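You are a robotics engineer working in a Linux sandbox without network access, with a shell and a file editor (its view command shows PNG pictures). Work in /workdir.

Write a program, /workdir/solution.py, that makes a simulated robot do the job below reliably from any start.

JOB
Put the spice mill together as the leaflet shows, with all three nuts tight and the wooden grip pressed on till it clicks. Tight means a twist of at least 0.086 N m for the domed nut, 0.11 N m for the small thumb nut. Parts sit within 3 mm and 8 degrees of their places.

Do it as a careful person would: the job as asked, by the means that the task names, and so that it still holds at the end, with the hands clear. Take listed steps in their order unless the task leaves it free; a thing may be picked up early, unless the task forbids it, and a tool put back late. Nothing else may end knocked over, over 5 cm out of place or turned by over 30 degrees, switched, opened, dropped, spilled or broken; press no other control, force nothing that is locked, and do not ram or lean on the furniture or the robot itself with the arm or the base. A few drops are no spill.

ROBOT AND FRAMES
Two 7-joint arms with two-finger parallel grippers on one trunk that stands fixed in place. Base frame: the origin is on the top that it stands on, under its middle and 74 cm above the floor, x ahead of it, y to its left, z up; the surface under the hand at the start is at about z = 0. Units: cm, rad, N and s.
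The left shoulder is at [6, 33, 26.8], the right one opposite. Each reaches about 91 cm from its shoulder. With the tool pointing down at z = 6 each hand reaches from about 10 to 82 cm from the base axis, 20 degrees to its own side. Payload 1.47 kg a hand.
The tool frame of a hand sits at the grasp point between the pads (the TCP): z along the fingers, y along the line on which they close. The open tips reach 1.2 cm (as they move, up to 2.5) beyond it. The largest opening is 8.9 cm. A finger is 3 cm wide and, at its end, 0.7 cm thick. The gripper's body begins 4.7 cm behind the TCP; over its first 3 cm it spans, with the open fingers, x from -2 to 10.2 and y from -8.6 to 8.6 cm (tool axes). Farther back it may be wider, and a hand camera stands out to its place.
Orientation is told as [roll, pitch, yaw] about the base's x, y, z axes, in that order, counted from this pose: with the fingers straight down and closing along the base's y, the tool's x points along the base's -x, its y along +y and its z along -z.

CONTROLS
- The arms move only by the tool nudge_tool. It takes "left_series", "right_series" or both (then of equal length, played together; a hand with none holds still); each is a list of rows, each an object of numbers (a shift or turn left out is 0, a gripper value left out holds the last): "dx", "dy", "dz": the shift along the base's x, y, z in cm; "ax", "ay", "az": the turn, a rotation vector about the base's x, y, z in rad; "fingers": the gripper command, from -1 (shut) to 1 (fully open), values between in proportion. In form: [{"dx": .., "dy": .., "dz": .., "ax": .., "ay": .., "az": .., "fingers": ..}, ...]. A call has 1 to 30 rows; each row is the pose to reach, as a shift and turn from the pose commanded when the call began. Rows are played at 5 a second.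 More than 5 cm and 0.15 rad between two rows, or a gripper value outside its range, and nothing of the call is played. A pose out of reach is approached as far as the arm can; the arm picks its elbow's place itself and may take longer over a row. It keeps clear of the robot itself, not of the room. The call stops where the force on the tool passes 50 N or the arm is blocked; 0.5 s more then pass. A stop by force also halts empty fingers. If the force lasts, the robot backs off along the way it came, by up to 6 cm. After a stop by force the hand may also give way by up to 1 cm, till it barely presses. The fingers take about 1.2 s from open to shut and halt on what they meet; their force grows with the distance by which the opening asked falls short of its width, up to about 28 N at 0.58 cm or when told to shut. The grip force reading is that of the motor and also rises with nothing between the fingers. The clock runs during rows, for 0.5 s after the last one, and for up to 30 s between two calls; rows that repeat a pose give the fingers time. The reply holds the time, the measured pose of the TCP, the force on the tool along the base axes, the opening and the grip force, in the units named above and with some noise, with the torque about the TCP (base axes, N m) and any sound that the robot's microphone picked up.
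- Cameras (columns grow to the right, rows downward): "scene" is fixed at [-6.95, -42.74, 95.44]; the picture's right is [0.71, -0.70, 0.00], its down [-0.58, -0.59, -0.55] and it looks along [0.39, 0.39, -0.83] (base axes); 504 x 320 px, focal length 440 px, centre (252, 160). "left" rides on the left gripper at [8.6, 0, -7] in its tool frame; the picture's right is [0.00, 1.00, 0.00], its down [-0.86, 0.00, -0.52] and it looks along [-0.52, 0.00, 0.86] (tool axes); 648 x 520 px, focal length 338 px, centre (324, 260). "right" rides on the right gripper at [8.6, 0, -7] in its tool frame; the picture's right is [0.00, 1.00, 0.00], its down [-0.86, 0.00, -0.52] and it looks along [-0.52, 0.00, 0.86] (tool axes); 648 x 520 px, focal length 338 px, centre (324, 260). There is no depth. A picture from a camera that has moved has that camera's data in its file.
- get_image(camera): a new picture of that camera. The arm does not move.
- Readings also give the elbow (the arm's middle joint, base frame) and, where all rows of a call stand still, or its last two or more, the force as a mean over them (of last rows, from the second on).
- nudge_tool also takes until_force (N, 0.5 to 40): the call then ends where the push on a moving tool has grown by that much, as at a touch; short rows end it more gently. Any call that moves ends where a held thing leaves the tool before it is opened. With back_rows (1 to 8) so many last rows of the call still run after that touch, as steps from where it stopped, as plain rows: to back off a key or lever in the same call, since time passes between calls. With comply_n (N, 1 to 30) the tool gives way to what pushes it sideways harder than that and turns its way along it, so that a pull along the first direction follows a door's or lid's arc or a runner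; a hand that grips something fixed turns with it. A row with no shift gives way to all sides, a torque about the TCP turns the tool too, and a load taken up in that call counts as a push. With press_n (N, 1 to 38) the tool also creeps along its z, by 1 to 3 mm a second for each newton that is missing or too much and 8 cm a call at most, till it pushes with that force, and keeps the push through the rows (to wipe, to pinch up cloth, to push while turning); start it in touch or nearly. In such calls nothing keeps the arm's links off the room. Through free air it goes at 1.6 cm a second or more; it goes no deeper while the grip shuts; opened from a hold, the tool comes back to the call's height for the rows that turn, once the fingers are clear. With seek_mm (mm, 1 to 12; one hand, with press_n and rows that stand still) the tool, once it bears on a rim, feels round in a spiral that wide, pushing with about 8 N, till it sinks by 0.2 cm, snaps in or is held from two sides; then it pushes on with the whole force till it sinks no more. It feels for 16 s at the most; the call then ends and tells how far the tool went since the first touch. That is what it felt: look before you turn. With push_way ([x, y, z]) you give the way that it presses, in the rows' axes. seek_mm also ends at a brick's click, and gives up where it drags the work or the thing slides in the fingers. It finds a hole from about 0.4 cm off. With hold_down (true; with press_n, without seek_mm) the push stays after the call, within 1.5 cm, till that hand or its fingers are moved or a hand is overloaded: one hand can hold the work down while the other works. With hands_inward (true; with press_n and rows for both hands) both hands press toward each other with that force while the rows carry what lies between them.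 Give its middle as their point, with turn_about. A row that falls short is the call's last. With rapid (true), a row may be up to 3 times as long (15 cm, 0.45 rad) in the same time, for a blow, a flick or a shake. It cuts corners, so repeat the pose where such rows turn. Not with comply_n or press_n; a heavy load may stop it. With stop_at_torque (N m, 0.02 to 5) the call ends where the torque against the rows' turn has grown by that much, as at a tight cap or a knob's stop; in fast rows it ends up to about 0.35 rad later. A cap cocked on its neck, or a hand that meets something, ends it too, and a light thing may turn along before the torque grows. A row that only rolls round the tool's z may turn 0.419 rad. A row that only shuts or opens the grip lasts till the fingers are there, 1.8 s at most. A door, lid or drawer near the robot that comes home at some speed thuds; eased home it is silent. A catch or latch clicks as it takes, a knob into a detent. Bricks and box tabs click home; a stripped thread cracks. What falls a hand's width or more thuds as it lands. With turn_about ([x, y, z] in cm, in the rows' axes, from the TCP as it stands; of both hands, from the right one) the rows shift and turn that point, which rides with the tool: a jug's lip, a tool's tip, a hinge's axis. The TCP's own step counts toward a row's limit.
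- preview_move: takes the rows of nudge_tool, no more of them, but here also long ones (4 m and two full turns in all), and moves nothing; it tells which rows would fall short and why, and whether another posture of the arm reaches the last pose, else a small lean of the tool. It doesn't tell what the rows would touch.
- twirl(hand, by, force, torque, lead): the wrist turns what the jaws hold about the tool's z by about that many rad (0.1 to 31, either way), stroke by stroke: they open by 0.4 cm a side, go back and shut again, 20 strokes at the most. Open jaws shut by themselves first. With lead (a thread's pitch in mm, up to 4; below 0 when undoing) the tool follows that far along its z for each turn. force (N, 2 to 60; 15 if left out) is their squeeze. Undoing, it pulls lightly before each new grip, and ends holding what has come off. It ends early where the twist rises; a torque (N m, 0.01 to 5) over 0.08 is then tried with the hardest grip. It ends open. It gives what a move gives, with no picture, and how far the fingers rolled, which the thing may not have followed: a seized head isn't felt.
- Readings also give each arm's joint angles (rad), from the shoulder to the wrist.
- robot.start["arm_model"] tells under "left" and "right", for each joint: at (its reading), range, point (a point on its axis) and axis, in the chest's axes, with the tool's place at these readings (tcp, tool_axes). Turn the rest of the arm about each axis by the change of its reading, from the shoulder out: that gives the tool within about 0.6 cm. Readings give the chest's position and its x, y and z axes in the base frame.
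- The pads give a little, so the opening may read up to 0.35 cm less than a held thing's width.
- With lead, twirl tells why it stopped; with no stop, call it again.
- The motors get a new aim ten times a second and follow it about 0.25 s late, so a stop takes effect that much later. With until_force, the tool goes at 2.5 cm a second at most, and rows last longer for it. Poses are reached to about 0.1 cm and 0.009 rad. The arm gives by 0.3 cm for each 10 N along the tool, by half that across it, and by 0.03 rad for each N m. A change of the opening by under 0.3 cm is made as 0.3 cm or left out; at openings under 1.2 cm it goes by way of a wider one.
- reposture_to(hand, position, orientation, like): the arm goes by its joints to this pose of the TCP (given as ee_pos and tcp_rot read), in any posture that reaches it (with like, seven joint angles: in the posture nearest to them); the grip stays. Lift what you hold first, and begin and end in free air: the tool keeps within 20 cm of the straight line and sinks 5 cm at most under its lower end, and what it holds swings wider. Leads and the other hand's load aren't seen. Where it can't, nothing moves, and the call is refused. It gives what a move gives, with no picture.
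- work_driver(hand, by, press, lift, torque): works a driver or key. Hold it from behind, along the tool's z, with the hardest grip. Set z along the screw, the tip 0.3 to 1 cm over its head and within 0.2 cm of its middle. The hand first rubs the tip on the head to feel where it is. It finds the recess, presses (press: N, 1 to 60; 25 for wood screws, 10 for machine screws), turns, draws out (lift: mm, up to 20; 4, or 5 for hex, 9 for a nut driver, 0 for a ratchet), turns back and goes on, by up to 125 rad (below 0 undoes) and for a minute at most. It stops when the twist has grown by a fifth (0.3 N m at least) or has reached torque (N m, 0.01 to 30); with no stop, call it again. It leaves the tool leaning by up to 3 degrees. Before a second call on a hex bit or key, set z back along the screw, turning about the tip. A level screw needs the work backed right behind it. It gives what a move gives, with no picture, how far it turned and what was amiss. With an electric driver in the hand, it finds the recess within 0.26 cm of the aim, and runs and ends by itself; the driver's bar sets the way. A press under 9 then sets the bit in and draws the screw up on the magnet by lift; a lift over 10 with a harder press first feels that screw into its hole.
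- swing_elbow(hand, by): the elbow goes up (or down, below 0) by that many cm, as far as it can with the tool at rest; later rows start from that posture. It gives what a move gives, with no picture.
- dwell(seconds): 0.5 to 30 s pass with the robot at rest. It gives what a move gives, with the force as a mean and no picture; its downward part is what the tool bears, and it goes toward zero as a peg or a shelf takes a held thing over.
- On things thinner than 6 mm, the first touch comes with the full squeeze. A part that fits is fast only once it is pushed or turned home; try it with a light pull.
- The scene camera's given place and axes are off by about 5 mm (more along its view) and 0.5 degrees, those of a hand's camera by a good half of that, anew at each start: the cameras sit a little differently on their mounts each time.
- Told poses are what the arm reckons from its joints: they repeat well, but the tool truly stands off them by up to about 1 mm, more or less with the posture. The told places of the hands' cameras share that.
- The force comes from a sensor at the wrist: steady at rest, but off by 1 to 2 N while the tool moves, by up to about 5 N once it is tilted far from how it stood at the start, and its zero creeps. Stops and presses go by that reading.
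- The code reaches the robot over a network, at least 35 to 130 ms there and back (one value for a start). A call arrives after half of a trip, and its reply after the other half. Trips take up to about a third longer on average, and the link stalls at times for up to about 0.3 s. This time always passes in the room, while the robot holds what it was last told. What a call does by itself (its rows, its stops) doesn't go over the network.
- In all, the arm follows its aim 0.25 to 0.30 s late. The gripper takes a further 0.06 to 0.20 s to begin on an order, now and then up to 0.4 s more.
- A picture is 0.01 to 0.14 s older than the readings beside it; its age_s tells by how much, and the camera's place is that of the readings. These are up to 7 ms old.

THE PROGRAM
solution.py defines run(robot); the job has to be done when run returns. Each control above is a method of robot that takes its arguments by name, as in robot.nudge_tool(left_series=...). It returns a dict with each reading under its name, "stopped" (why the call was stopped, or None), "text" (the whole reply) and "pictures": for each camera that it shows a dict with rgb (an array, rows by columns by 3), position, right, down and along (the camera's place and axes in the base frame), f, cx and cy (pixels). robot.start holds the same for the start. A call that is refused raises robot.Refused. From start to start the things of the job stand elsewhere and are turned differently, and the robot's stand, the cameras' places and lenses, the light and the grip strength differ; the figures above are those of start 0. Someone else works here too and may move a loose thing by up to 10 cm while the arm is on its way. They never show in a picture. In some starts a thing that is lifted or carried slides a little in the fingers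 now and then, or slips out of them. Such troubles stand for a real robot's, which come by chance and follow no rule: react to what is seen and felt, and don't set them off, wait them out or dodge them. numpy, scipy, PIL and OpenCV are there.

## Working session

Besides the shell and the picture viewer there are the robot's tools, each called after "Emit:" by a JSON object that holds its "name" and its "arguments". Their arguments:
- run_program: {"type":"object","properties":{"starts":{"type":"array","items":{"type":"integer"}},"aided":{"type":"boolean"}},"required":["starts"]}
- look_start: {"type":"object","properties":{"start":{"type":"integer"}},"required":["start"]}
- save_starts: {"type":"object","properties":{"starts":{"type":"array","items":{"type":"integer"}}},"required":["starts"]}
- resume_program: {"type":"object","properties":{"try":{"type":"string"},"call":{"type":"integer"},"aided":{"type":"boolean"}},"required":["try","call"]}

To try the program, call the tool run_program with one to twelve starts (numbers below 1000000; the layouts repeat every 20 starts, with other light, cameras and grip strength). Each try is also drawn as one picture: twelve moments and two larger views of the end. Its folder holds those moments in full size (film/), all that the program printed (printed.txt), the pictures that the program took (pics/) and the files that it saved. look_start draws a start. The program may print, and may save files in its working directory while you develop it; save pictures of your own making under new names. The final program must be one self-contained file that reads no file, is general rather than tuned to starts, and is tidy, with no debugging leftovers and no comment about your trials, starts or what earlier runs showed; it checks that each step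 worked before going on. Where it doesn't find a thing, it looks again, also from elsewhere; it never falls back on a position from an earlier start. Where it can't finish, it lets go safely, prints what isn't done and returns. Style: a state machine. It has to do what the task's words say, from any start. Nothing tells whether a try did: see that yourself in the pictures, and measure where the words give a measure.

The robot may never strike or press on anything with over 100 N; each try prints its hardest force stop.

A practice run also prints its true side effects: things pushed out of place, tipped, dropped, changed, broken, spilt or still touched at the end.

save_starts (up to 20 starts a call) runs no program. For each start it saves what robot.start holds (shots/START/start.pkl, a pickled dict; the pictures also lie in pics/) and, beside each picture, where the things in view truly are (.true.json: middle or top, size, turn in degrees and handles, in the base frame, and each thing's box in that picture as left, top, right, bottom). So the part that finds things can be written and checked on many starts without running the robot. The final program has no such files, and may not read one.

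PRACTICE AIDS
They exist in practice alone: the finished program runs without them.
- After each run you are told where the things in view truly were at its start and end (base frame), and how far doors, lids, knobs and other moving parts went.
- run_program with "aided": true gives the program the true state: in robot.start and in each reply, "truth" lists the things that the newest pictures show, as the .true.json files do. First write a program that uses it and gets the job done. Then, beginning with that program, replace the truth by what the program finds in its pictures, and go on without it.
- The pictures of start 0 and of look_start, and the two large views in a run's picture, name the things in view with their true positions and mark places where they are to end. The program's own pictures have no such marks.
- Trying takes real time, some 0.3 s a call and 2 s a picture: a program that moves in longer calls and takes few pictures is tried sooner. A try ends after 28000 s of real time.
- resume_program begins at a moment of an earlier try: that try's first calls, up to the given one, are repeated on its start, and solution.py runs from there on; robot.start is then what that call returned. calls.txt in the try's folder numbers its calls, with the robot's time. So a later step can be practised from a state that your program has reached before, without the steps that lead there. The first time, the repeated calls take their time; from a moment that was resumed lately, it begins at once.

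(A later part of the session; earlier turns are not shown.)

```bash
cd /workdir; sed -n 420,530p src/90_job.py; cat src/80_plans.py
```

```text
            hand.travel(centre + 5 * UP, tool_axes(first), self.plan.goal.q)
            hand.grip(opening + 0.8)
            hand.feel(centre, 4, 0.25)
        if step.name == "domed nut":
            self.cage_crank()
        heights = np.maximum(centre[2] - np.arange(36) * PITCH * step.sweep / (2 * np.pi), lowest)
        tight = any(hand.stroke(height, first, step.sweep, opening) and self.tighten(first - step.sweep) for height in heights)
        hand.grip(opening + 0.2)
        hand.move(hand.p + 5 * UP)
        if step.name == "domed nut":
            self.uncage_crank()
        self.things[step.name] = self.target()
        return State.CHECK if tight else State.SCREW

    def tighten(self, last):
        """Turns on in small steps, as far as the stroke allows, until the wrist feels the twist that is asked."""
        hand = self.hand
        for _ in range(8):
            if hand.width > self.plan.pinch.band.width + 0.2 or wrap(heading(hand.R @ DOWN) - last) < -0.1:
                break
            hand.play([(hand.p, about_z(-a) @ hand.R) for a in (0.03, 0.06, 0.06, 0.06)])
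            if hand.torque[2] > self.step.torque:
                return True
        return False

    def press_on(self):
        hand, self.rig.heard = self.hand, ""
        if not hand.load:
            top = self.part.at([0, 0, 3.5]) + tip_reach(0) * UP
            R = tool_axes(heading(hand.R @ DOWN))
            hand.move(top + 4 * UP, R)
            hand.grip(SHUT)
            hand.feel(top - 0.5 * UP, 3, 0.2)
        for force in (10, 16, 22) if hand.load else (14, 22, 28, 34, 40):
            hand.feel(hand.p - (0.4 + 0.04 * force) * UP, force, 0.1)
            if "snap" in self.rig.heard or "click" in self.rig.heard:
                self.clicked = True
                break
        if hand.load:
            return State.RELEASE
        hand.move(hand.p + 5 * UP)
        return State.CHECK

    # ------------------------------------------------------------ checking and ending

    def check(self):
        step, kind = self.step, KIND[self.step.name]
        if step.sweep:
            self.bring_helper(self.part.dots(40))
        self.views = views = self.both_views()
        self.bench.follow_box(views)
        self.bench.measure_mill(views)
        seat = self.target()
        if step.name == "crank":
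            seat.R = self.bench.box.R @ self.plan.goal.thing.R
        tie = SWINGING if step.name == "crank" else STANDING
        seated = self.bench.swung(seat, views) if step.name == "crank" else refine(seat, views, (3, 2, 1.5), tie)
        raised = best_of([refine(seat.moved(s * UP), views, (3, 2, 1.5), tie) for s in (0.5, 0.9, 1.3, 1.8, 2.4, 3)], views)
        self.hand.other.park()
        if raised.t[2] > seat.t[2] + 0.45 and support(raised, views)[0] > max(support(seated, views)[0] + 0.08, 0.45):
            self.things[step.name] = raised
            return State.SCREW if step.sweep else State.CHOOSE
        if support(seated, views)[0] < 0.35:
            self.threaded = False
            return State.SEARCH
        self.things[step.name] = seated if kind in ("spindle", "crank") else seat
        return State.PRESS_ON if step.name == "grip" and not self.clicked else self.done()

    def done(self):
        self.bench.fitted.append(self.step.name)
        return State.NEXT_PART

    def replan(self, to_seat):
        """Looks for another way for the held part: to its seat, or else to the table."""
        plan, planner = self.plan, Planner(self.rig, self.step, [])
        seat = to_seat and planner.seat_goal(plan.hand, plan.pinch, plan.spin)
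        goal = seat or planner.table_goal(plan.hand, plan.pinch, plan.spin, UPRIGHT) or planner.table_goal(plan.hand, plan.pinch, plan.spin, ANYHOW)
        if goal:
            plan.goal, plan.to_seat = goal, bool(seat)

    def recover(self):
        if self.plan and self.hand.load:
            self.plan.troubles += 1
            self.replan(self.plan.to_seat and self.plan.troubles < 3)
            return State.CARRY if self.plan.to_seat else State.SET_DOWN
        for hand in self.rig.hands:
            if not hand.parked:
                hand.grip(min(hand.width + 0.8, WIDEST))
                hand.feel(hand.p + 5 * way_out(hand.R), 8, 0.5)
        if not self.step:
            return State.SQUARE_BOX if "box" in self.things else State.SURVEY
        return State.SCREW if self.threaded else State.FIND

    def finish(self):
        for hand in self.rig.hands:
            with suppress(Trouble):
                if hand.load:
                    self.replan(False)
                    if not self.plan.to_seat:
                        self.set_down()
            with suppress(Trouble):
                hand.park()
        undone = [step.name for step in STEPS if step.name not in self.bench.fitted]
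        print(f"Not done: {', '.join(undone)}." if undone else "The spice mill is put together.")


def run(robot):
    Job(robot).run()
# ---------------------------------------------------------------- the leaflet's steps, and how to hold the parts for them

@dataclass(frozen=True)
class Step:
    name: str
    seat: tuple  # the part's place on its base
    guide: str  # what it is lined up with
    stages: tuple  # the heights over its seat at which it is lined up
    yaws: tuple = ()  # how it may be turned on its base; for a nut, how the hand may be turned
    drop: float = 0.0  # how far it may slide into its seat after it is let go
    lean: float = 0.55  # how far the hand may lean
    sweep: float = 0.0  # the stroke with which a nut is screwed on
    torque: float = 0.0
    base: str = "box"


QUARTER = np.pi / 2
STEPS = [
    Step("drawer", (-2.1, 0, 1.2), "box", (0,), yaws=(0,), lean=0.3),
    Step("spindle", (0, 0, 4.9), "box", (3.2,), yaws=tuple(circle(4)), lean=0.8),
    Step("cone", (0, 0, BOX_TOP), "spindle", (11.6,), drop=1.1, lean=0.8),
    Step("ring", (0, 0, BOX_TOP), "spindle", (11.6, 2.6), yaws=tuple(circle(2)), lean=0.8),
    Step("hopper", (0, 0, 8), "spindle", (7.7, 2.1), yaws=tuple(circle(2)), lean=0),
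    Step("left thumb nut", (0, STUD_Y, 8.5), "box", (1.6,), yaws=(-QUARTER, QUARTER), lean=0, sweep=2.04, torque=0.16),
    Step("right thumb nut", (0, -STUD_Y, 8.5), "box", (1.6,), yaws=(QUARTER, -QUARTER), lean=0, sweep=2.04, torque=0.16),
    Step("cover", (0, 0, 12.4), "spindle", (6.4,)),
    Step("collar", (0, 0, 15), "spindle", (3.8,), drop=0.3, lean=0.8),
    Step("crank", (0, 0, 16), "spindle", (2.8,), yaws=(-QUARTER,), drop=0.2, lean=0.8),
    Step("washer", (0, 0, 17), "spindle", (1.8,), drop=0.35),
    Step("domed nut", (0, 0, 17.3), "spindle", (1.5,), yaws=(1.3, 1.3 + QUARTER), lean=0, sweep=2.04, torque=0.15),
    Step("grip", (PIN_X, 0, 0.4), "crank", (2.6,), lean=1.1, base="crank"),
]
# Where the drawer is, from its seat: before the box, with its end on the plinth, just inside, and when it is let go.
DRAWER_OUT, DRAWER_ON_PLINTH, DRAWER_ENTERED, DRAWER_LET_GO = np.array([(-10.4, 0, 0.5), (-9.62, 0, 0.03), (-8.2, 0, 0.05), (-3.6, 0, 0.1)])
EASY = 1.6  # a plan that costs less than this is good enough

# How a part may be tipped when it is put down.
UPRIGHT, LYING, UPSIDE_DOWN = (0,), (QUARTER, -QUARTER), (np.pi,)
ANYHOW = UPRIGHT + LYING + UPSIDE_DOWN


@dataclass(frozen=True)
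class Band:
    """A strip at which a part can be pinched, from so many sides."""
    width: float
    bottom: float
    top: float
    sides: tuple = tuple(circle(24))
    x: float = 0.0
    cost: float = 0.0


ACROSS = (0, np.pi)
BANDS = {
    "drawer": [Band(5.6, 1.0, 2.8, ACROSS, -2.4), Band(5.6, 1.0, 2.8, ACROSS, 1), Band(5.6, 1.0, 2.8, ACROSS, 3.8, 0.5)],
    "spindle": [Band(1.2, 9.2, 11.2), Band(1.2, 5.5, 7.5, cost=0.5)],
    "cone": [Band(3.1, 0, 0.8)],
    "ring": [Band(4.8, 0.8, 2)],
    "hopper": [Band(7.8, 4.25, 5)],
    "thumb nut": [Band(2.16, 1.1, 2), Band(1.2, 0, 0.95, cost=0.3)],
    "cover": [Band(2.36, 1.55, 2.6)],
    "collar": [Band(2.6, 0, 1)],
    "crank": [Band(2.2, 0, 1, ACROSS), Band(2.2, 0.55, 1, (QUARTER, -QUARTER), cost=0.8)]
             + [Band(1.6, 0, 0.52, ACROSS, x, 1.5) for x in (3, 4.7, 6.4)] + [Band(0.5, 1, 2.4, tuple(circle(8)), PIN_X, 3)],
    "washer": [Band(2.3, 0, 0.3)],
    "domed nut": [Band(2.56, 0, 1.05)],
    "grip": [Band(2.56, 1.18, 2.6)],
}


@dataclass(frozen=True)
class Pinch:
    """The band's middle lies `aside` from the pads' middle and `depth` behind the tips."""
    band: Band
    lean: float
    aside: float
    depth: float
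    cost: float

    def pose(self, spin, thing):
        R = thing.R @ tool_axes(spin, self.lean)
        middle = thing.at([self.band.x, 0, (self.band.bottom + self.band.top) / 2])
        return middle - R @ [self.aside, 0, tip_reach(self.band.width) - self.depth], R


@lru_cache(None)
def pinches(band, lean):
    """The places on the pads for a band at this lean, the surest first."""
    length, found = band.top - band.bottom, []
    line = np.outer(np.linspace(-0.5, 0.5, 21) * length, tool_axes(0, lean)[2])
    for aside, depth in product((0, *both(0.4), *both(0.7), *both(1)), (-0.25, -0.15, -0.05, 0.05, 0.15, 0.25, 0.4, 0.6, 0.9, 1.3)):
        bite = length * np.mean((np.abs(aside + line[:, 0]) < 1.4) & (depth - line[:, 2] > 0.15 * abs(np.sin(lean))))
        if bite >= min(0.27, 0.7 * length):
            cost = band.cost + 1.3 * max(1 - bite / min(length, 0.9), 0) + 0.25 * abs(aside) + 0.1 * abs(depth - 0.6)
            found.append(Pinch(band, lean, aside, depth, cost))
    return sorted(found, key=lambda pinch: pinch.cost)


@lru_cache(None)
def suits(kind, pinch, spin):
    """Whether the gripper touches the part at the band alone."""
    part, width = Thing(SHAPES[kind], np.eye(3), np.zeros(3)), pinch.band.width
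    p, R = pinch.pose(spin, part)
    P = part.dots(1500)
    return (Blocks(finger_blocks(width + 0.12), R, p).distance(P).min() > 0
            and Blocks(finger_blocks(width + 1), R, p).distance(P).min() > 0.12
            and Blocks(palm_blocks(width), R, p).distance(P).min() > 0.5)


def way_out(R):
    """The most upward direction in which open fingers can leave a part."""
    return unit(UP - R[2, 1] * R[:, 1])


@dataclass
class Goal:
    cost: float
    thing: Thing  # a seat is given in its base's frame
    q: np.ndarray
    drop: float = 0.0


@dataclass
class Plan:
    cost: float
    hand: Hand
    pinch: Pinch
    spin: float
    opening: float
    q: np.ndarray
    goal: Goal
    to_seat: bool
    troubles: int = 0


class Planner:
    """Chooses the hand and the grasp that take a part to its seat, or else to a place from where it can be taken there."""

    def __init__(self, rig, step, failed):
        self.rig, self.bench, self.step, self.kind, self.failed = rig, rig.bench, step, KIND[step.name], failed
        self.ground, self.shape = self.bench.ground(step.name), SHAPES[self.kind]
        self.postures, self.goals, self.prospects = {}, {}, {}
        self.spots = {hand: self.free_spots(hand) for hand in rig.hands}

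    def plan(self):
        part = self.bench.things[self.step.name]
        direct, usual = self.search(part), LYING if self.kind == "grip" else UPRIGHT
        if direct:
            plans = [direct, direct.cost > 2.5 and self.search(part, usual)]
            return min(filter(None, plans), key=lambda plan: plan.cost + 0.6 * (not plan.to_seat))
        return next(filter(None, (self.search(part, tips) for tips in (usual, LYING, UPSIDE_DOWN, ANYHOW))), None)

    def prospect(self, thing):
        """What it would cost to take the part on from this place on the table."""
        key = *np.round(thing.middle), *np.round(thing.R[:, 2] if self.kind in ROUND else thing.R.ravel(), 1)
        if key not in self.prospects:
            if tilt(thing.R) > 2:
                plan = self.search(thing, LYING, np.inf)
            else:
                plan = self.search(thing, (), EASY) or tilt(thing.R) > 1 and self.search(thing, UPRIGHT, 2 * EASY)
            self.prospects[key] = plan.cost / (2 - plan.to_seat) if plan else np.inf
        return self.prospects[key]

    def posture(self, hand, p, R, sweep=0.0):
        key = hand.side, sweep, *np.round(p / 4), *np.round(R, 2).ravel()
        if key not in self.postures:
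            q = hand.reach(p, R, self.ground, hand.other.blocks(hand.other.home_q), sweep)
            can_lift = q is not None and hand.chain.inverse(np.array([*p[:2], max(p[2], 35)]), R, q) is not None
            self.postures[key] = q if can_lift else None
        return self.postures[key]

    def room(self, p, R, width):
        """How much room the fingers have to their sides at a grasp, or 0."""
        fingers = np.r_[finger_dots(width), finger_dots(min(width + 0.7, WIDEST))] @ R.T + p
        if fingers[:, 2].min() < 0.05 or self.ground.gap(fingers, 0.2) < 0.05 or self.ground.gap(palm_dots(width + 1) @ R.T + p, 0.9) < 0.6:
            return 0
        fingers = np.vstack([fingers + way_out(R) * rise for rise in (0, 1.5, 3.5)])
        return max((room for room in (0.2, 0.5, 0.9) if self.ground.gap(fingers, room) >= 0.05), default=0)

    def search(self, part, tips=(), enough=0.0):
        """The best plan that takes the part to its seat, or with tips to the table, where it is put down in one of these ways."""
        if self.step.sweep and not tips and tilt(part.R) > 0.01:
            return None
        turns, best = [], None
        for band in BANDS[self.kind]:
            for spin, lean in product(band.sides, np.arange(-16, 17) * np.pi / 16):
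                R = part.R @ tool_axes(spin, lean)
                wanted = any(np.cos(tip + lean) > 0.45 for tip in tips) if tips else abs(lean) <= self.step.lean
                if wanted and R[2, 2] < -0.45 and abs(R[2, 1]) < 0.7:
                    retried = sum(distance(p, part.middle) < 3 and angle_between(R, old) < 0.35 for p, old, _ in self.failed)
                    turns.append((1.5 * (1 + R[2, 2]) + 0.8 * abs(R[2, 1]) + 0.15 * abs(lean) + retried, band, spin, lean))
        for turn_cost, band, spin, lean in sorted(turns, key=lambda entry: entry[0]):
            hands = list(self.rig.hands)
            for pinch in pinches(band, lean):
                cost, bound = turn_cost + pinch.cost, best.cost - 0.4 * best.goal.cost if best else np.inf
                if not hands or cost > bound - 0.1 or best and best.cost < enough:
                    break
                if not suits(self.kind, pinch, 0 if self.kind in ROUND else spin):
                    continue
                p, R = pinch.pose(spin, part)
                room = self.room(p, R, band.width)
                for hand in list(hands) if room else ():
                    q = self.posture(hand, p, R)
                    if q is None:
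                        hands.remove(hand)
                        continue
                    total = cost + {0.2: 1.0, 0.5: 0.3, 0.9: 0}[room] + hand.strain(p, q) + 0.3 * sum(old is hand for *_, old in self.failed)
                    goal = total < bound and (self.table_goal(hand, pinch, spin, tips) if tips else self.seat_goal(hand, pinch, spin))
                    if goal and (not best or total + goal.cost < best.cost):
                        opening = min(band.width + 0.7 + 1.5 * (room - 0.2), WIDEST)
                        best = Plan(total + goal.cost, hand, pinch, spin, opening, q, goal, not tips)
                    if goal and room == 0.9 and goal.drop < 0.1:
                        hands.remove(hand)
        return best

    def lift_needed(self, p, R, width):
        """By how much the opened gripper would cut into what stands there."""
        width = min(width + 0.6, WIDEST)
        return max(0.04 - self.ground.gap(finger_dots(width) @ R.T + p, 0.2), 0.2 - self.ground.gap(palm_dots(width) @ R.T + p, 0.5), 0)

    def seat_goal(self, hand, pinch, spin):
        step, base = self.step, self.bench.things[self.step.base]
        if pinch.band.width < 1 or step.sweep and (pinch.aside or pinch.band.cost) or step.name == "domed nut" and hand.side != "left":
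            return None
        seat = step.seat + DRAWER_LET_GO * (step.name == "drawer")
        ways, options = step.yaws or circle(12), []
        for rank, way in enumerate(ways):
            thing = Thing(self.shape, about_z(way + step.sweep / 2 - spin * (self.kind in ROUND)), seat)
            key = hand.side, pinch, way, spin * (self.kind not in ROUND)
            if key not in self.goals:
                p, R = pinch.pose(spin, thing.placed(base.R, base.t))
                drop = 0 if step.sweep else self.lift_needed(p, R, pinch.band.width)
                q = self.posture(hand, p + UP * step.stages[0] / 2, R, step.sweep) if drop <= step.drop else None
                self.goals[key] = drop, q
            drop, q = self.goals[key]
            if q is not None:
                options.append(Goal(0.5 * drop + hand.chain.strain(q) + 1.5 * rank * bool(step.sweep), thing, q, drop))
        return min(options, key=lambda goal: goal.cost, default=None)

    def free_spots(self, hand):
        """Free places on the table or on a board, the most roomy and handy first."""
        P = np.stack(np.meshgrid(np.arange(17, 48), np.arange(-45, 46), [0.0]), -1).reshape(-1, 3)
        P = P[np.linalg.norm(P[:, :2] - hand.other.chain.points[0][:2], axis=1) > 29]
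        least, most = round(min(self.shape.hi[:2]) + 1), round(self.shape.radius + 1)
        for board in self.bench.boards:
            P[(np.abs(board.own(P)[:, :2]) < board.shape.hi[:2] - least).all(1), 2] = BOARD_TOP
        cost = 0.05 * np.linalg.norm(P - [26, 0, 0], axis=1) + 99 * (self.ground.height(P, least) > P[:, 2] + 0.1)
        for room, height in ((0, 0.1), (2, 0.1), (4, 1), (8, 5)):
            cost += self.ground.height(P, most + room) > P[:, 2] + height
        for place, *_ in self.failed:
            cost += 2 * (np.linalg.norm(P - place, axis=1) < 6)
        spots = []
        for _ in range(6):
            spots += [P[cost.argmin()]] * bool(cost.min() < 99)
            cost[np.linalg.norm(P - P[cost.argmin()], axis=1) < 8] = 99
        return spots

    def rests_freely(self, thing, level):
        P = thing.dots(150)
        return self.ground.height(P, 0.9).max() < level + 0.1 and self.ground.height(P, 0.2).min() > level - 0.1

    def table_goal(self, hand, pinch, spin, tips):
        tried = []
        for (rank, spot), tip in product(enumerate(self.spots[hand]), tips):
            if np.cos(tip + pinch.lean) < 0.45:
                continue
            options, most = [], 0.05 if self.kind == "thumb nut" and tip == 0 else 0.7
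            for way in circle(8):
                key = hand.side, pinch, rank, tip, way, spin * (self.kind not in ROUND)
                if key not in self.goals:
                    thing = resting(self.shape, about_z(way) @ about_y(tip) @ about_z(-spin), 0).moved(spot)
                    p, R = pinch.pose(spin, thing)
                    drop = self.lift_needed(p, R, pinch.band.width)
                    q = self.posture(hand, p, R) if drop <= most and self.rests_freely(thing, spot[2]) else None
                    self.goals[key] = None if q is None else (hand.strain(p, q) + 1.2 * drop, thing.t, q, drop)
                if self.goals[key]:
                    cost, t, q, drop = self.goals[key]
                    thing = Thing(self.shape, about_z(way) @ about_y(tip) @ about_z(-spin), t)
                    options.append(Goal(cost + 0.2 * rank + 0.3 * abs(tip + pinch.lean), thing, q, drop))
            for goal in sorted(options, key=lambda goal: goal.cost):
                prospect = 0 if tips is ANYHOW else self.prospect(goal.thing)
                goal.cost += 0.6 * prospect
                if prospect < EASY:
                    return goal
                tried += [goal] * bool(prospect < np.inf)
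        return min(tried, key=lambda goal: goal.cost, default=None)
```

```bash
cd /workdir; cat src/60_bench.py src/30_vision.py
```

```text
# ---------------------------------------------------------------- what stands where

TABLE = np.array([(-4, -66), (68, 66)])


class Ground:
    """The height of whatever stands within some radius of each place."""
    CORNER, SIZE = np.array([-15, -85]), np.array([100, 170])

    def __init__(self, things):
        self.points, self.maps = np.vstack([np.zeros((1, 3)), *(thing.skin for thing in things)]), {}

    def cells(self, P, cell):
        return tuple((np.clip(P[:, :2] - self.CORNER, 0, self.SIZE) / cell + 0.5).astype(int).T)

    def height(self, P, radius):
        cell = max(0.1, radius / 5)
        if radius not in self.maps:
            grid = np.zeros((self.SIZE / cell).astype(int) + 2, np.float32)
            np.maximum.at(grid, self.cells(self.points, cell), self.points[:, 2].astype(np.float32))
            span = 2 * round(radius / cell) + 1
            self.maps[radius] = cv2.dilate(grid, cv2.getStructuringElement(cv2.MORPH_ELLIPSE, (span, span)))
        return self.maps[radius][self.cells(P, cell)]

    def gap(self, P, radius):
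        return (P[:, 2] - self.height(P, radius)).min()

    def stand(self, thing, flip=0.0):
        """The thing stood on its foot, or with a flip on its head, at the place where it is."""
        R = about_z(heading(thing.R @ about_y(flip))) @ about_y(flip)
        level = resting(thing.shape, R, 0).moved([*thing.middle[:2], 0])
        return level.moved(np.median(self.height(level.dots(100), 0.2)) * UP)


@lru_cache(2)
def ground_of(*things):
    return Ground(things)


class Bench:
    def __init__(self):
        self.things, self.boards, self.fitted, self.woods, self.mistaken = {}, [], [], {}, []

    @property
    def box(self):
        return self.things["box"]

    def ground(self, without=None):
        return ground_of(*self.boards, *(thing for name, thing in self.things.items() if name != without))

    def move_box(self, box):
        for name in self.fitted:
            self.things[name] = self.things[name].within(self.box.R, self.box.t).placed(box.R, box.t)
        self.things["box"] = box

    def find_fixtures(self, views):
        """Finds the box, the boards, the leaflet and the napkin, and with them how the cameras are mounted."""
        self.woods = {side: wood_colour([view for view in views if view.side == side]) for side in ("left", "right")}
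        relief = Relief(views, *TABLE, 0.4)
        (box,), = relief.peaks(poses_of("box"), 1, 1)
        boards = [board for board, in relief.peaks(poses_of("board"), 40, 1, [box]) if shade(board, views, self.woods)[2] < -0.2]
        boards = boards[:1] + [board for board in boards if distance(board.t, boards[0].t) > 22][:1]
        if len(boards) < 2:
            return False
        box, *self.boards = adjust([box, *boards], [LEVEL] * 3, views, (8, 6, 4, 3, 2, 1.5), UNKNOWN_MOUNT)
        leaflets = relief.peaks(poses_of("leaflet"), 4, 1, [box, *self.boards])
        self.things["box"] = self.front_forward(box, views)
        self.things["leaflet"] = best_of([refine(leaflet, views, tie=LEVEL) for leaflet, in leaflets], views)
        self.find_fittings(views)
        self.find_napkin(views)
        return support(box, views)[0] > 0.4

    def front_forward(self, box, views):
        """The box with the side that bears the yellow label as its front."""
        def label(box):
            P = box.at([(-6.05, y, z) for y in np.linspace(-2, 2, 9) for z in (5.7, 6.0, 6.3)])
            facing = [view for view in views if unit(view.eye - P[0]) @ box.R[:, 0] < -0.17]
            seen = [tint(view.colours(P, box.shape), self.woods[view.side]) for view in facing]
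            seen = [np.percentile(tints[:, 0] + tints[:, 2], 70) for tints in seen if len(tints) > 15]
            return np.median(seen) if seen else -0.6

        return max(box, box.moved(R=about_z(np.pi)), key=label)

    def find_fittings(self, views):
        def choices(board, fittings):
            for R in (board.R, board.R @ about_z(np.pi)):
                things = {name: Thing(SHAPES[name], R, board.t + R @ place) for name, place in fittings.items()}
                yield sum(support(thing, views)[1] for thing in things.values()), things

        ways = [[max(choices(*pair), key=lambda choice: choice[0]) for pair in zip(boards, FITTINGS)]
                for boards in (self.boards, self.boards[::-1])]
        for _, things in max(ways, key=lambda way: way[0][0] + way[1][0]):
            self.things.update(things)

    def find_napkin(self, views):
        x, y = np.meshgrid(*(np.arange(*ends) for ends in TABLE.T), indexing="ij")
        P, votes = np.c_[x.ravel(), y.ravel(), np.ones(x.size)], np.zeros(x.size)
        for view in views:
            tints = tint(view.colours(P), self.woods[view.side])
            votes[view.sees(P)] += np.where(tints[:, 2] > 0.4, 1, -0.5)
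        _, labels, stats, _ = cv2.connectedComponentsWithStats((votes > 0).reshape(x.shape).astype(np.uint8))
        for k in np.flatnonzero(stats[1:, cv2.CC_STAT_AREA] > 30) + 1:
            middle, size, angle = cv2.minAreaRect(P[labels.ravel() == k, :2].astype(np.float32))
            block = Block(both(size[0] / 2 + 1), both(size[1] / 2 + 1), (0, 7.5))
            self.things[f"napkin {k}"] = Thing(Shape([block], gap=5), about_z(np.radians(angle)), [*middle, 0])

    def off_colour(self, kind, thing, views):
        lo, hi = np.array(LOOKS[kind][1:]).T
        colour = shade(thing, views, self.woods)
        return (((colour - np.clip(colour, lo, hi)) / (0.4, 0.15, 0.15)) ** 2).sum()

    def merit(self, kind, thing, views, ground):
        """About 1 for a part that is really there: by its edges, its colour and how it rests."""
        P = thing.dots(300)
        gaps = P[:, 2] - ground.height(P, 0.2)
        unsteady = max(gaps.min() - 0.3, 0) + (0 if kind in KEPT_ON else 2 * np.mean(gaps < -0.35))
        return support(thing, views)[1] / LOOKS[kind][0] - min(self.off_colour(kind, thing, views), 2) - unsteady

    def candidates(self, kind, relief, count, each):
        """Where a part of this kind may be, with its merit, the best first."""
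        ground, found, keeper = self.ground(), [], self.things.get(KEPT_ON.get(kind))
        if keeper:
            thing = refine(Thing(SHAPES[kind], keeper.R, keeper.t), relief.views, (3, 2, 1.5), STANDING)
            merit = self.merit(kind, thing, relief.views, ground)
            if merit > 0.45:
                return [(merit, thing)]
        taken = [thing for name, thing in self.things.items() if name not in ("rails", "peg")]
        taken += [thing for thing in self.mistaken if thing.shape is SHAPES[kind]]
        for poses in relief.peaks(poses_of(kind), count, each, taken):
            views = best_views(poses[0], relief.views)
            if views and self.off_colour(kind, poses[0], views) < 2:
                things = [refine(pose, views, (4, 3, 2)) for pose in poses] + [refine(ground.stand(poses[0]), views, tie=LEVEL)]
                found += [(self.merit(kind, thing, views, ground), thing) for thing in things]
        return sorted(found, key=lambda pair: -pair[0])

    def find_parts(self, relief):
        """Enters the parts that are not yet known and that the pictures show."""
        for kind, names in NAMES.items():
            missing = [name for name in names if name not in self.things]
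            found = self.candidates(kind, relief, int(4 + 60 / LOOKS[kind][0]), 4) if missing else []
            for name in missing:
                if found and found[0][0] > 0.25:
                    self.things[name] = found[0][1]
                    found = [pair for pair in found if distance(pair[1].middle, self.things[name].middle) > 1.8]

    def find_parts_anew(self, relief):
        loose = {name: self.things.pop(name) for name in KIND if name in self.things and name not in self.fitted}
        self.find_parts(relief)
        self.things.update({name: thing for name, thing in loose.items() if name not in self.things})

    def measure_all(self, views):
        """Measures the box, the boards and the cameras' mounts once more, now along with the parts that are well seen."""
        parts = [self.things[name] for name in KIND if name in self.things and support(self.things[name], views)[0] > 0.5]
        fixtures = [self.box, *self.boards]
        fitted = adjust(fixtures + parts, [LEVEL] * 3 + [FREE] * len(parts), views, (4, 3, 2, 2, 1.5, 1.5) * 3, UNKNOWN_MOUNT)
        self.things["box"], *self.boards = fitted[:3]
        self.find_fittings(views)

    def locate(self, name, views):
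        """Measures a part in close pictures of the place where it is thought to be, or forgets it."""
        kind, guess = KIND[name], self.things.pop(name)
        ground, reach = self.ground(), guess.shape.radius + 4

        def merit(thing):
            return self.merit(kind, thing, views, ground)

        def levelled(thing):
            stood = ground.stand(thing, np.pi * (thing.R[2, 2] < 0))
            return best_of([refine(stood, views, (span, 3, 2, 1.5), LEVEL) for span in (3, 5, 8)], views)

        found = self.candidates(kind, Relief(views, guess.middle[:2] - reach, guess.middle[:2] + reach, 0.15), 3, 5)
        thing = max([refine(guess, views), levelled(guess), *(thing for _, thing in found)], key=merit)
        for angle in (0.3, 0.12):
            turns = [*leanings((0, 1), (angle, 4)), turn(np.pi * thing.R[:, 0])]
            thing = max((refine(thing.moved(R=R), views) for R in turns), key=merit)
        if kind in SAME_WAY_UP and thing.R[2, 2] < 0:
            thing = thing.moved(R=turn(np.pi * thing.R[:, 0]))
        level = levelled(thing)
        if merit(level) > merit(thing) - 0.08 * abs(merit(thing)) - 0.1 * (angle_between(level.R, thing.R) < 0.07):
            thing = level
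        if merit(thing) < 0.3 or support(thing, views)[0] < 0.38:
            self.mistaken.append(guess)
            return False
        if kind == "drawer":
            thing = max(thing, thing.moved(1.8 * thing.R[:, 0], turn(np.pi * thing.R[:, 2])), key=lambda way: self.knob(way, views))
        if kind in ROUND:
            thing = Thing(thing.shape, about_z(np.arctan2(thing.R[1, 2], thing.R[0, 2])) @ about_y(tilt(thing.R)), thing.t)
        self.things[name] = keyed(kind, thing, views) if kind in KEYS else thing
        return True

    def knob(self, drawer, views):
        """How well the pictures show a knob where the drawer has it in this pose."""
        self.things["drawer"] = drawer
        return support(Thing(KNOB, drawer.R, drawer.t), views)[1]

    def confirm(self, name, view, earlier):
        """Whether a part is still where it was measured; the new picture then goes into the measure."""
        thing = self.things[name]
        tie = STANDING if tilt(thing.R) > 0.01 else SHIFT_ONLY
        seen = best_of([refine(thing, [view], (span, 4, 3, 2, 1.5), tie) for span in (4, 8, 12)], [view])
        if distance(seen.t, thing.t) > 0.5 or support(seen, [view])[0] < 0.4:
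            return False
        self.things[name] = refine(seen, [view, *earlier], (4, 3, 2, 1.5), tie)
        return True

    def measure_mill(self, views, things=(), ties=()):
        """Measures the box, the spindle and the crank, which may shift a little, along with other things."""
        names = [name for name in ("spindle", "crank") if name in self.fitted]
        if "crank" in names:
            self.things["crank"] = self.swung(self.things["crank"], views)
        own = [self.box, *(self.things[name] for name in names)]
        own_ties = [LEVEL, STANDING, SWINGING][:len(own)]
        box, *rest = adjust([*own, *things], [*own_ties, *ties], views, (4, 3, 2, 2, 1.5, 1.5), KNOWN_MOUNT)
        self.move_box(box)
        self.things.update(zip(names, rest))
        return rest[len(names):]

    @staticmethod
    def swung(crank, views):
        """The crank as it has swung round the spindle and drooped."""
        def best_among(swings):
            ways = [Thing(crank.shape, about_z(heading(crank.R) + swing) @ about_y(droop), crank.t)
                    for swing, droop in product(swings, (0, 0.04, 0.08, 0.12))]
            ways.sort(key=lambda way: -support(way, views)[1])
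            return best_of([refine(way, views, (3, 2, 1.5), SWINGING) for way in [crank, *ways[:8]]], views)

        near = best_among(np.arange(-4, 5) * 0.04)
        far = near if support(near, views)[0] > 0.5 else best_among(circle(120))
        return far if support(far, views)[0] > 0.55 else near

    def follow_box(self, views):
        """Measures the box anew and tells how far it has moved."""
        old = self.things.pop("box")
        box = refine(old, views, (8, 5, 3, 2, 1.5), LEVEL)
        if support(box, views)[0] < 0.45:
            places = Relief(views, old.t[:2] - 25, old.t[:2] + 25, 0.4).peaks(poses_of("box"), 3, 2)
            box = best_of([box, *(refine(pose, views, (8, 5, 3, 2, 1.5), LEVEL) for poses in places for pose in poses)], views)
            if box.R[:, 0] @ old.R[:, 0] < 0:
                box = box.moved(R=about_z(np.pi))
        self.things["box"] = old
        self.move_box(box)
        return distance(box.t, old.t) + 9 * angle_between(box.R, old.R)


# ---------------------------------------------------------------- pictures and fits

class View:
    """One picture with its camera, and the robot's body and the known things that may be in the way."""

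    def __init__(self, picture, side, mount, body, things):
        self.side, self.rgb, self.body, self.things = side, picture["rgb"], body, things
        self.told = np.array(picture["position"], float), np.array([picture[k] for k in ("right", "down", "along")], float).T
        self.f, self.centre = picture["f"], np.array([picture["cx"], picture["cy"]]) - 0.5
        self.tone = cv2.GaussianBlur(np.sqrt(self.rgb.astype(np.float32) + 6), (0, 0), 0.7)
        self.set_mount(mount)

    def set_mount(self, mount):
        eye, R = self.told
        self.mount, self.eye, self.R = mount, eye + R @ mount[:3], R @ turn(mount[3:])

    def project(self, P):
        Q = (P - self.eye) @ self.R
        return self.f * Q[..., :2] / np.maximum(Q[..., 2:], 0.01) + self.centre

    def rays(self, uv):
        flat = (uv - self.centre) / self.f
        return np.concatenate([flat, np.ones(flat.shape[:-1] + (1,))], -1) @ self.R.T

    def sees(self, P, shape=None):
        seen = (np.abs(self.project(P) - self.centre) < self.centre - 4).all(1)
        seen[seen] = in_sight(P[seen], self.eye, self.body, self.things, shape)
        return seen

    def colours(self, P, shape=None):
        """Logarithms of red, green and blue at those of the points that are in sight."""
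        P = P[self.sees(P, shape)]
        return np.log(sample(self.rgb, self.project(P)[None])[0] + 8.0) if len(P) else np.zeros((0, 3))

    @cached_property
    def edgels(self):
        """The picture's edge pixels: their rays, the directions of the edges on a level plane, their strengths."""
        gx, gy = (cv2.Sobel(self.tone, cv2.CV_32F, *d, scale=0.125) for d in ((1, 0), (0, 1)))
        v, u = np.nonzero(cv2.Canny((200 * gx).astype(np.int16), (200 * gy).astype(np.int16), 25, 25, L2gradient=True))
        gx, gy = gx[v, u], gy[v, u]
        across = 0.5 * np.arctan2(2 * (gx * gy).sum(1), (gx ** 2 - gy ** 2).sum(1))
        power = (gx ** 2 + gy ** 2).sum(1)
        return np.c_[u, v], np.c_[-np.sin(across), np.cos(across)], power / (power + 0.6)


def in_sight(P, eye, body, things, shape):
    """Which points, lying on the given shape, are hidden neither by the robot nor by other things."""
    seen = np.ones(len(P), bool)
    for screen in [*body, *(thing for thing in things.values() if thing.shape is not shape)]:
        if seen.any():
            seen[seen] = ~screen.hides(P[seen], eye)
    return seen


def sample(image, uv):
    uv = uv.astype(np.float32)
    return cv2.remap(image, uv[..., 0], uv[..., 1], cv2.INTER_LINEAR, borderMode=cv2.BORDER_REPLICATE)


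def edges_seen(thing, view):
    """The thing's edges that a picture shows, in its own frame, with their lengths as seen."""
    eye = thing.own(view.eye)
    P, along, out, length, contour = thing.shape.edges(eye)
    seen = np.sqrt(np.maximum(1 - (along * unit(P - eye)).sum(1) ** 2, 0))
    keep = (seen > 0.25) & view.sees(thing.at(P + 0.05 * out), thing.shape)
    return P[keep], along[keep], out[keep], (length * seen)[keep], contour[keep]


def outline(thing, view, edges=None):
    """The thing's edges in a picture: points, pixels, outward normals, lengths as seen, and which are contours."""
    P, along, out, length, contour = edges or edges_seen(thing, view)
    P, along, out = thing.at(P), along @ thing.R.T, out @ thing.R.T
    uv = view.project(P)
    normal = unit((view.project(P + 0.01 * along) - uv)[:, ::-1] * [1, -1])
    normal *= np.where(((view.project(P + 0.01 * out) - uv) * normal).sum(1) < 0, -1, 1)[:, None]
    return P, uv, normal, length, contour


def matches(thing, view, edges, span):
    """For each edge: its point, pixels moved per cm, the distance to the picture's edge, and a weight."""
    P, uv, normal, length, contour = outline(thing, view, edges)
    if len(P) < 3:
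        return np.zeros((0, 8))
    s = np.arange(-span - 1, span + 1.01, 0.5)
    profile = sample(view.tone, uv[:, None] + normal[:, None] * s[:, None])
    slope, s = np.linalg.norm(profile[:, 2:] - profile[:, :-2], axis=2), s[1:-1]
    peak = (slope[:, 1:-1] >= slope[:, :-2]) & (slope[:, 1:-1] > slope[:, 2:])
    merit = peak * np.sqrt(slope[:, 1:-1]) * np.exp(-0.5 * (s[1:-1] / (0.8 * span)) ** 2)
    i, k, found = np.arange(len(P)), merit.argmax(1) + 1, merit.max(1) > 0
    before, top, after = slope[i, k - 1], slope[i, k], slope[i, k + 1]
    offset = s[k] + 0.25 * (before - after) / np.minimum(before - 2 * top + after, -1e-6)
    weight = 4 * length * np.where(contour, 1, 0.6) * top ** 2 / (top ** 2 + 0.6)
    Q = (P - view.eye) @ view.R
    gain = (np.c_[normal, -(normal * Q[:, :2]).sum(1) / Q[:, 2]] * view.f / Q[:, 2:]) @ view.R.T
    return np.c_[P, gain, offset, weight][found]


def solve(J, offset, weight, span, stiffness, pull):
    x = np.zeros(J.shape[1])
    for scale in (1.0, 0.6, 0.35, 0.35):
        w = weight / (1 + ((offset - J @ x) / (scale * max(span, 2))) ** 2) ** 2
        x = np.linalg.solve(stiffness + (J.T * w) @ J, (J.T * w) @ offset - stiffness @ pull)
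    return x


# Ties hold a fit to where it began: one over the variances of its shift and its turn.
FREE = np.diag([0.5, 0.5, 0.5, 1, 1, 1]) ** 2
LEVEL = np.diag([0.5, 0.5, 300, 3000, 3000, 1]) ** 2
STANDING = np.diag([1, 1, 30, 50, 50, 300]) ** 2
SHIFT_ONLY = np.diag([1, 1, 300, 3000, 3000, 3000]) ** 2
SWINGING = np.diag([1, 1, 3, 20, 20, 3]) ** 2

# How a camera's mount shifts its line of sight at the fingertips, where the line is well known.
AT_TIPS = np.array([[1, 0, 0, 0, 12, -1.4], [0, 1, -0.115, -12.2, 0, 0]])
UNKNOWN_MOUNT = np.diag([3, 3, 3, 200, 200, 200]) ** 2 + 300 ** 2 * AT_TIPS.T @ AT_TIPS
KNOWN_MOUNT = np.diag([30, 30, 30, 400, 400, 400]) ** 2 + 300 ** 2 * AT_TIPS.T @ AT_TIPS


def fingertips(views, near):
    """The pixel between the ends of the black, nearly shut fingers, in pictures by one camera."""
    u, v = near.astype(int) - (50, 35)
    light = np.median([view.tone[v:v + 80, u:u + 100].mean(2) for view in views], 0)
    black, bright = np.percentile(light, [5, 70])
    dark = np.clip(2 - 3 * (light - black) / (bright - black), 0, 1)
    top = np.clip((dark.sum(1) > 15).argmax(), 4, 55)
    rows, columns = dark[top - 4:top + 6].sum(1), dark[top + 5:top + 25].sum(0)
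    return np.array([u + columns @ np.arange(100) / columns.sum(), v + top + 5.5 - rows.sum() / rows[-1]])


def grip_tie(closing, axis, free_spin, free_pivot):
    """A held part may slide between the pads, and perhaps spin or pivot on them, but stays square to them."""
    frame = np.array([closing, np.cross(closing, axis), axis])
    shifts, turns = [40, 2, 2], [10 if free_pivot else 1500, 1500, 10 if free_spin else 1500]
    return block_diag(*(frame.T @ np.diag(tie) ** 2 @ frame for tie in (shifts, turns)))


def adjust(things, ties, views, spans, mount_tie=None):
    """Moves things onto their edges in the pictures. With a tie for the cameras' mounts, these give way too."""
    sides = sorted({view.side for view in views}) if mount_tie is not None else []
    stiffness, first = block_diag(*ties, *[mount_tie] * len(sides)), things
    drift = np.zeros((len(sides), 6))
    for k, span in enumerate(spans):
        if k % 3 == 0:
            pairs = [(i, view, edges_seen(thing, view)) for i, thing in enumerate(things) for view in views]
        rows = []
        for i, view, edges in pairs:
            M = matches(things[i], view, edges, span)
            P, gain, J = M[:, :3], M[:, 3:6], np.zeros((len(M), len(things) + len(sides), 6))
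            J[:, i] = np.c_[gain, np.cross(P - things[i].middle, gain)]
            if sides:
                J[:, len(things) + sides.index(view.side)] = -np.c_[gain @ view.R, np.cross(P - view.eye, gain) @ view.R]
            rows.append(np.c_[J.reshape(len(M), len(stiffness)), M[:, 6:]])
        A = np.vstack(rows)
        pull = [np.r_[a.middle - b.middle, turn_vector(a.R @ b.R.T)] for a, b in zip(things, first)]
        x = solve(A[:, :-2], A[:, -2], A[:, -1], span, stiffness, np.concatenate([*pull, *drift])).reshape(-1, 6)
        things = [thing.moved(step[:3], turn(step[3:])) for thing, step in zip(things, x)]
        drift += x[len(things):]
        for view in views if sides else []:
            view.set_mount(view.mount + x[len(things) + sides.index(view.side)])
    return things


def refine(thing, views, spans=(5, 3, 2, 1.5), tie=FREE):
    return adjust([thing], [tie], views, spans)[0]
```

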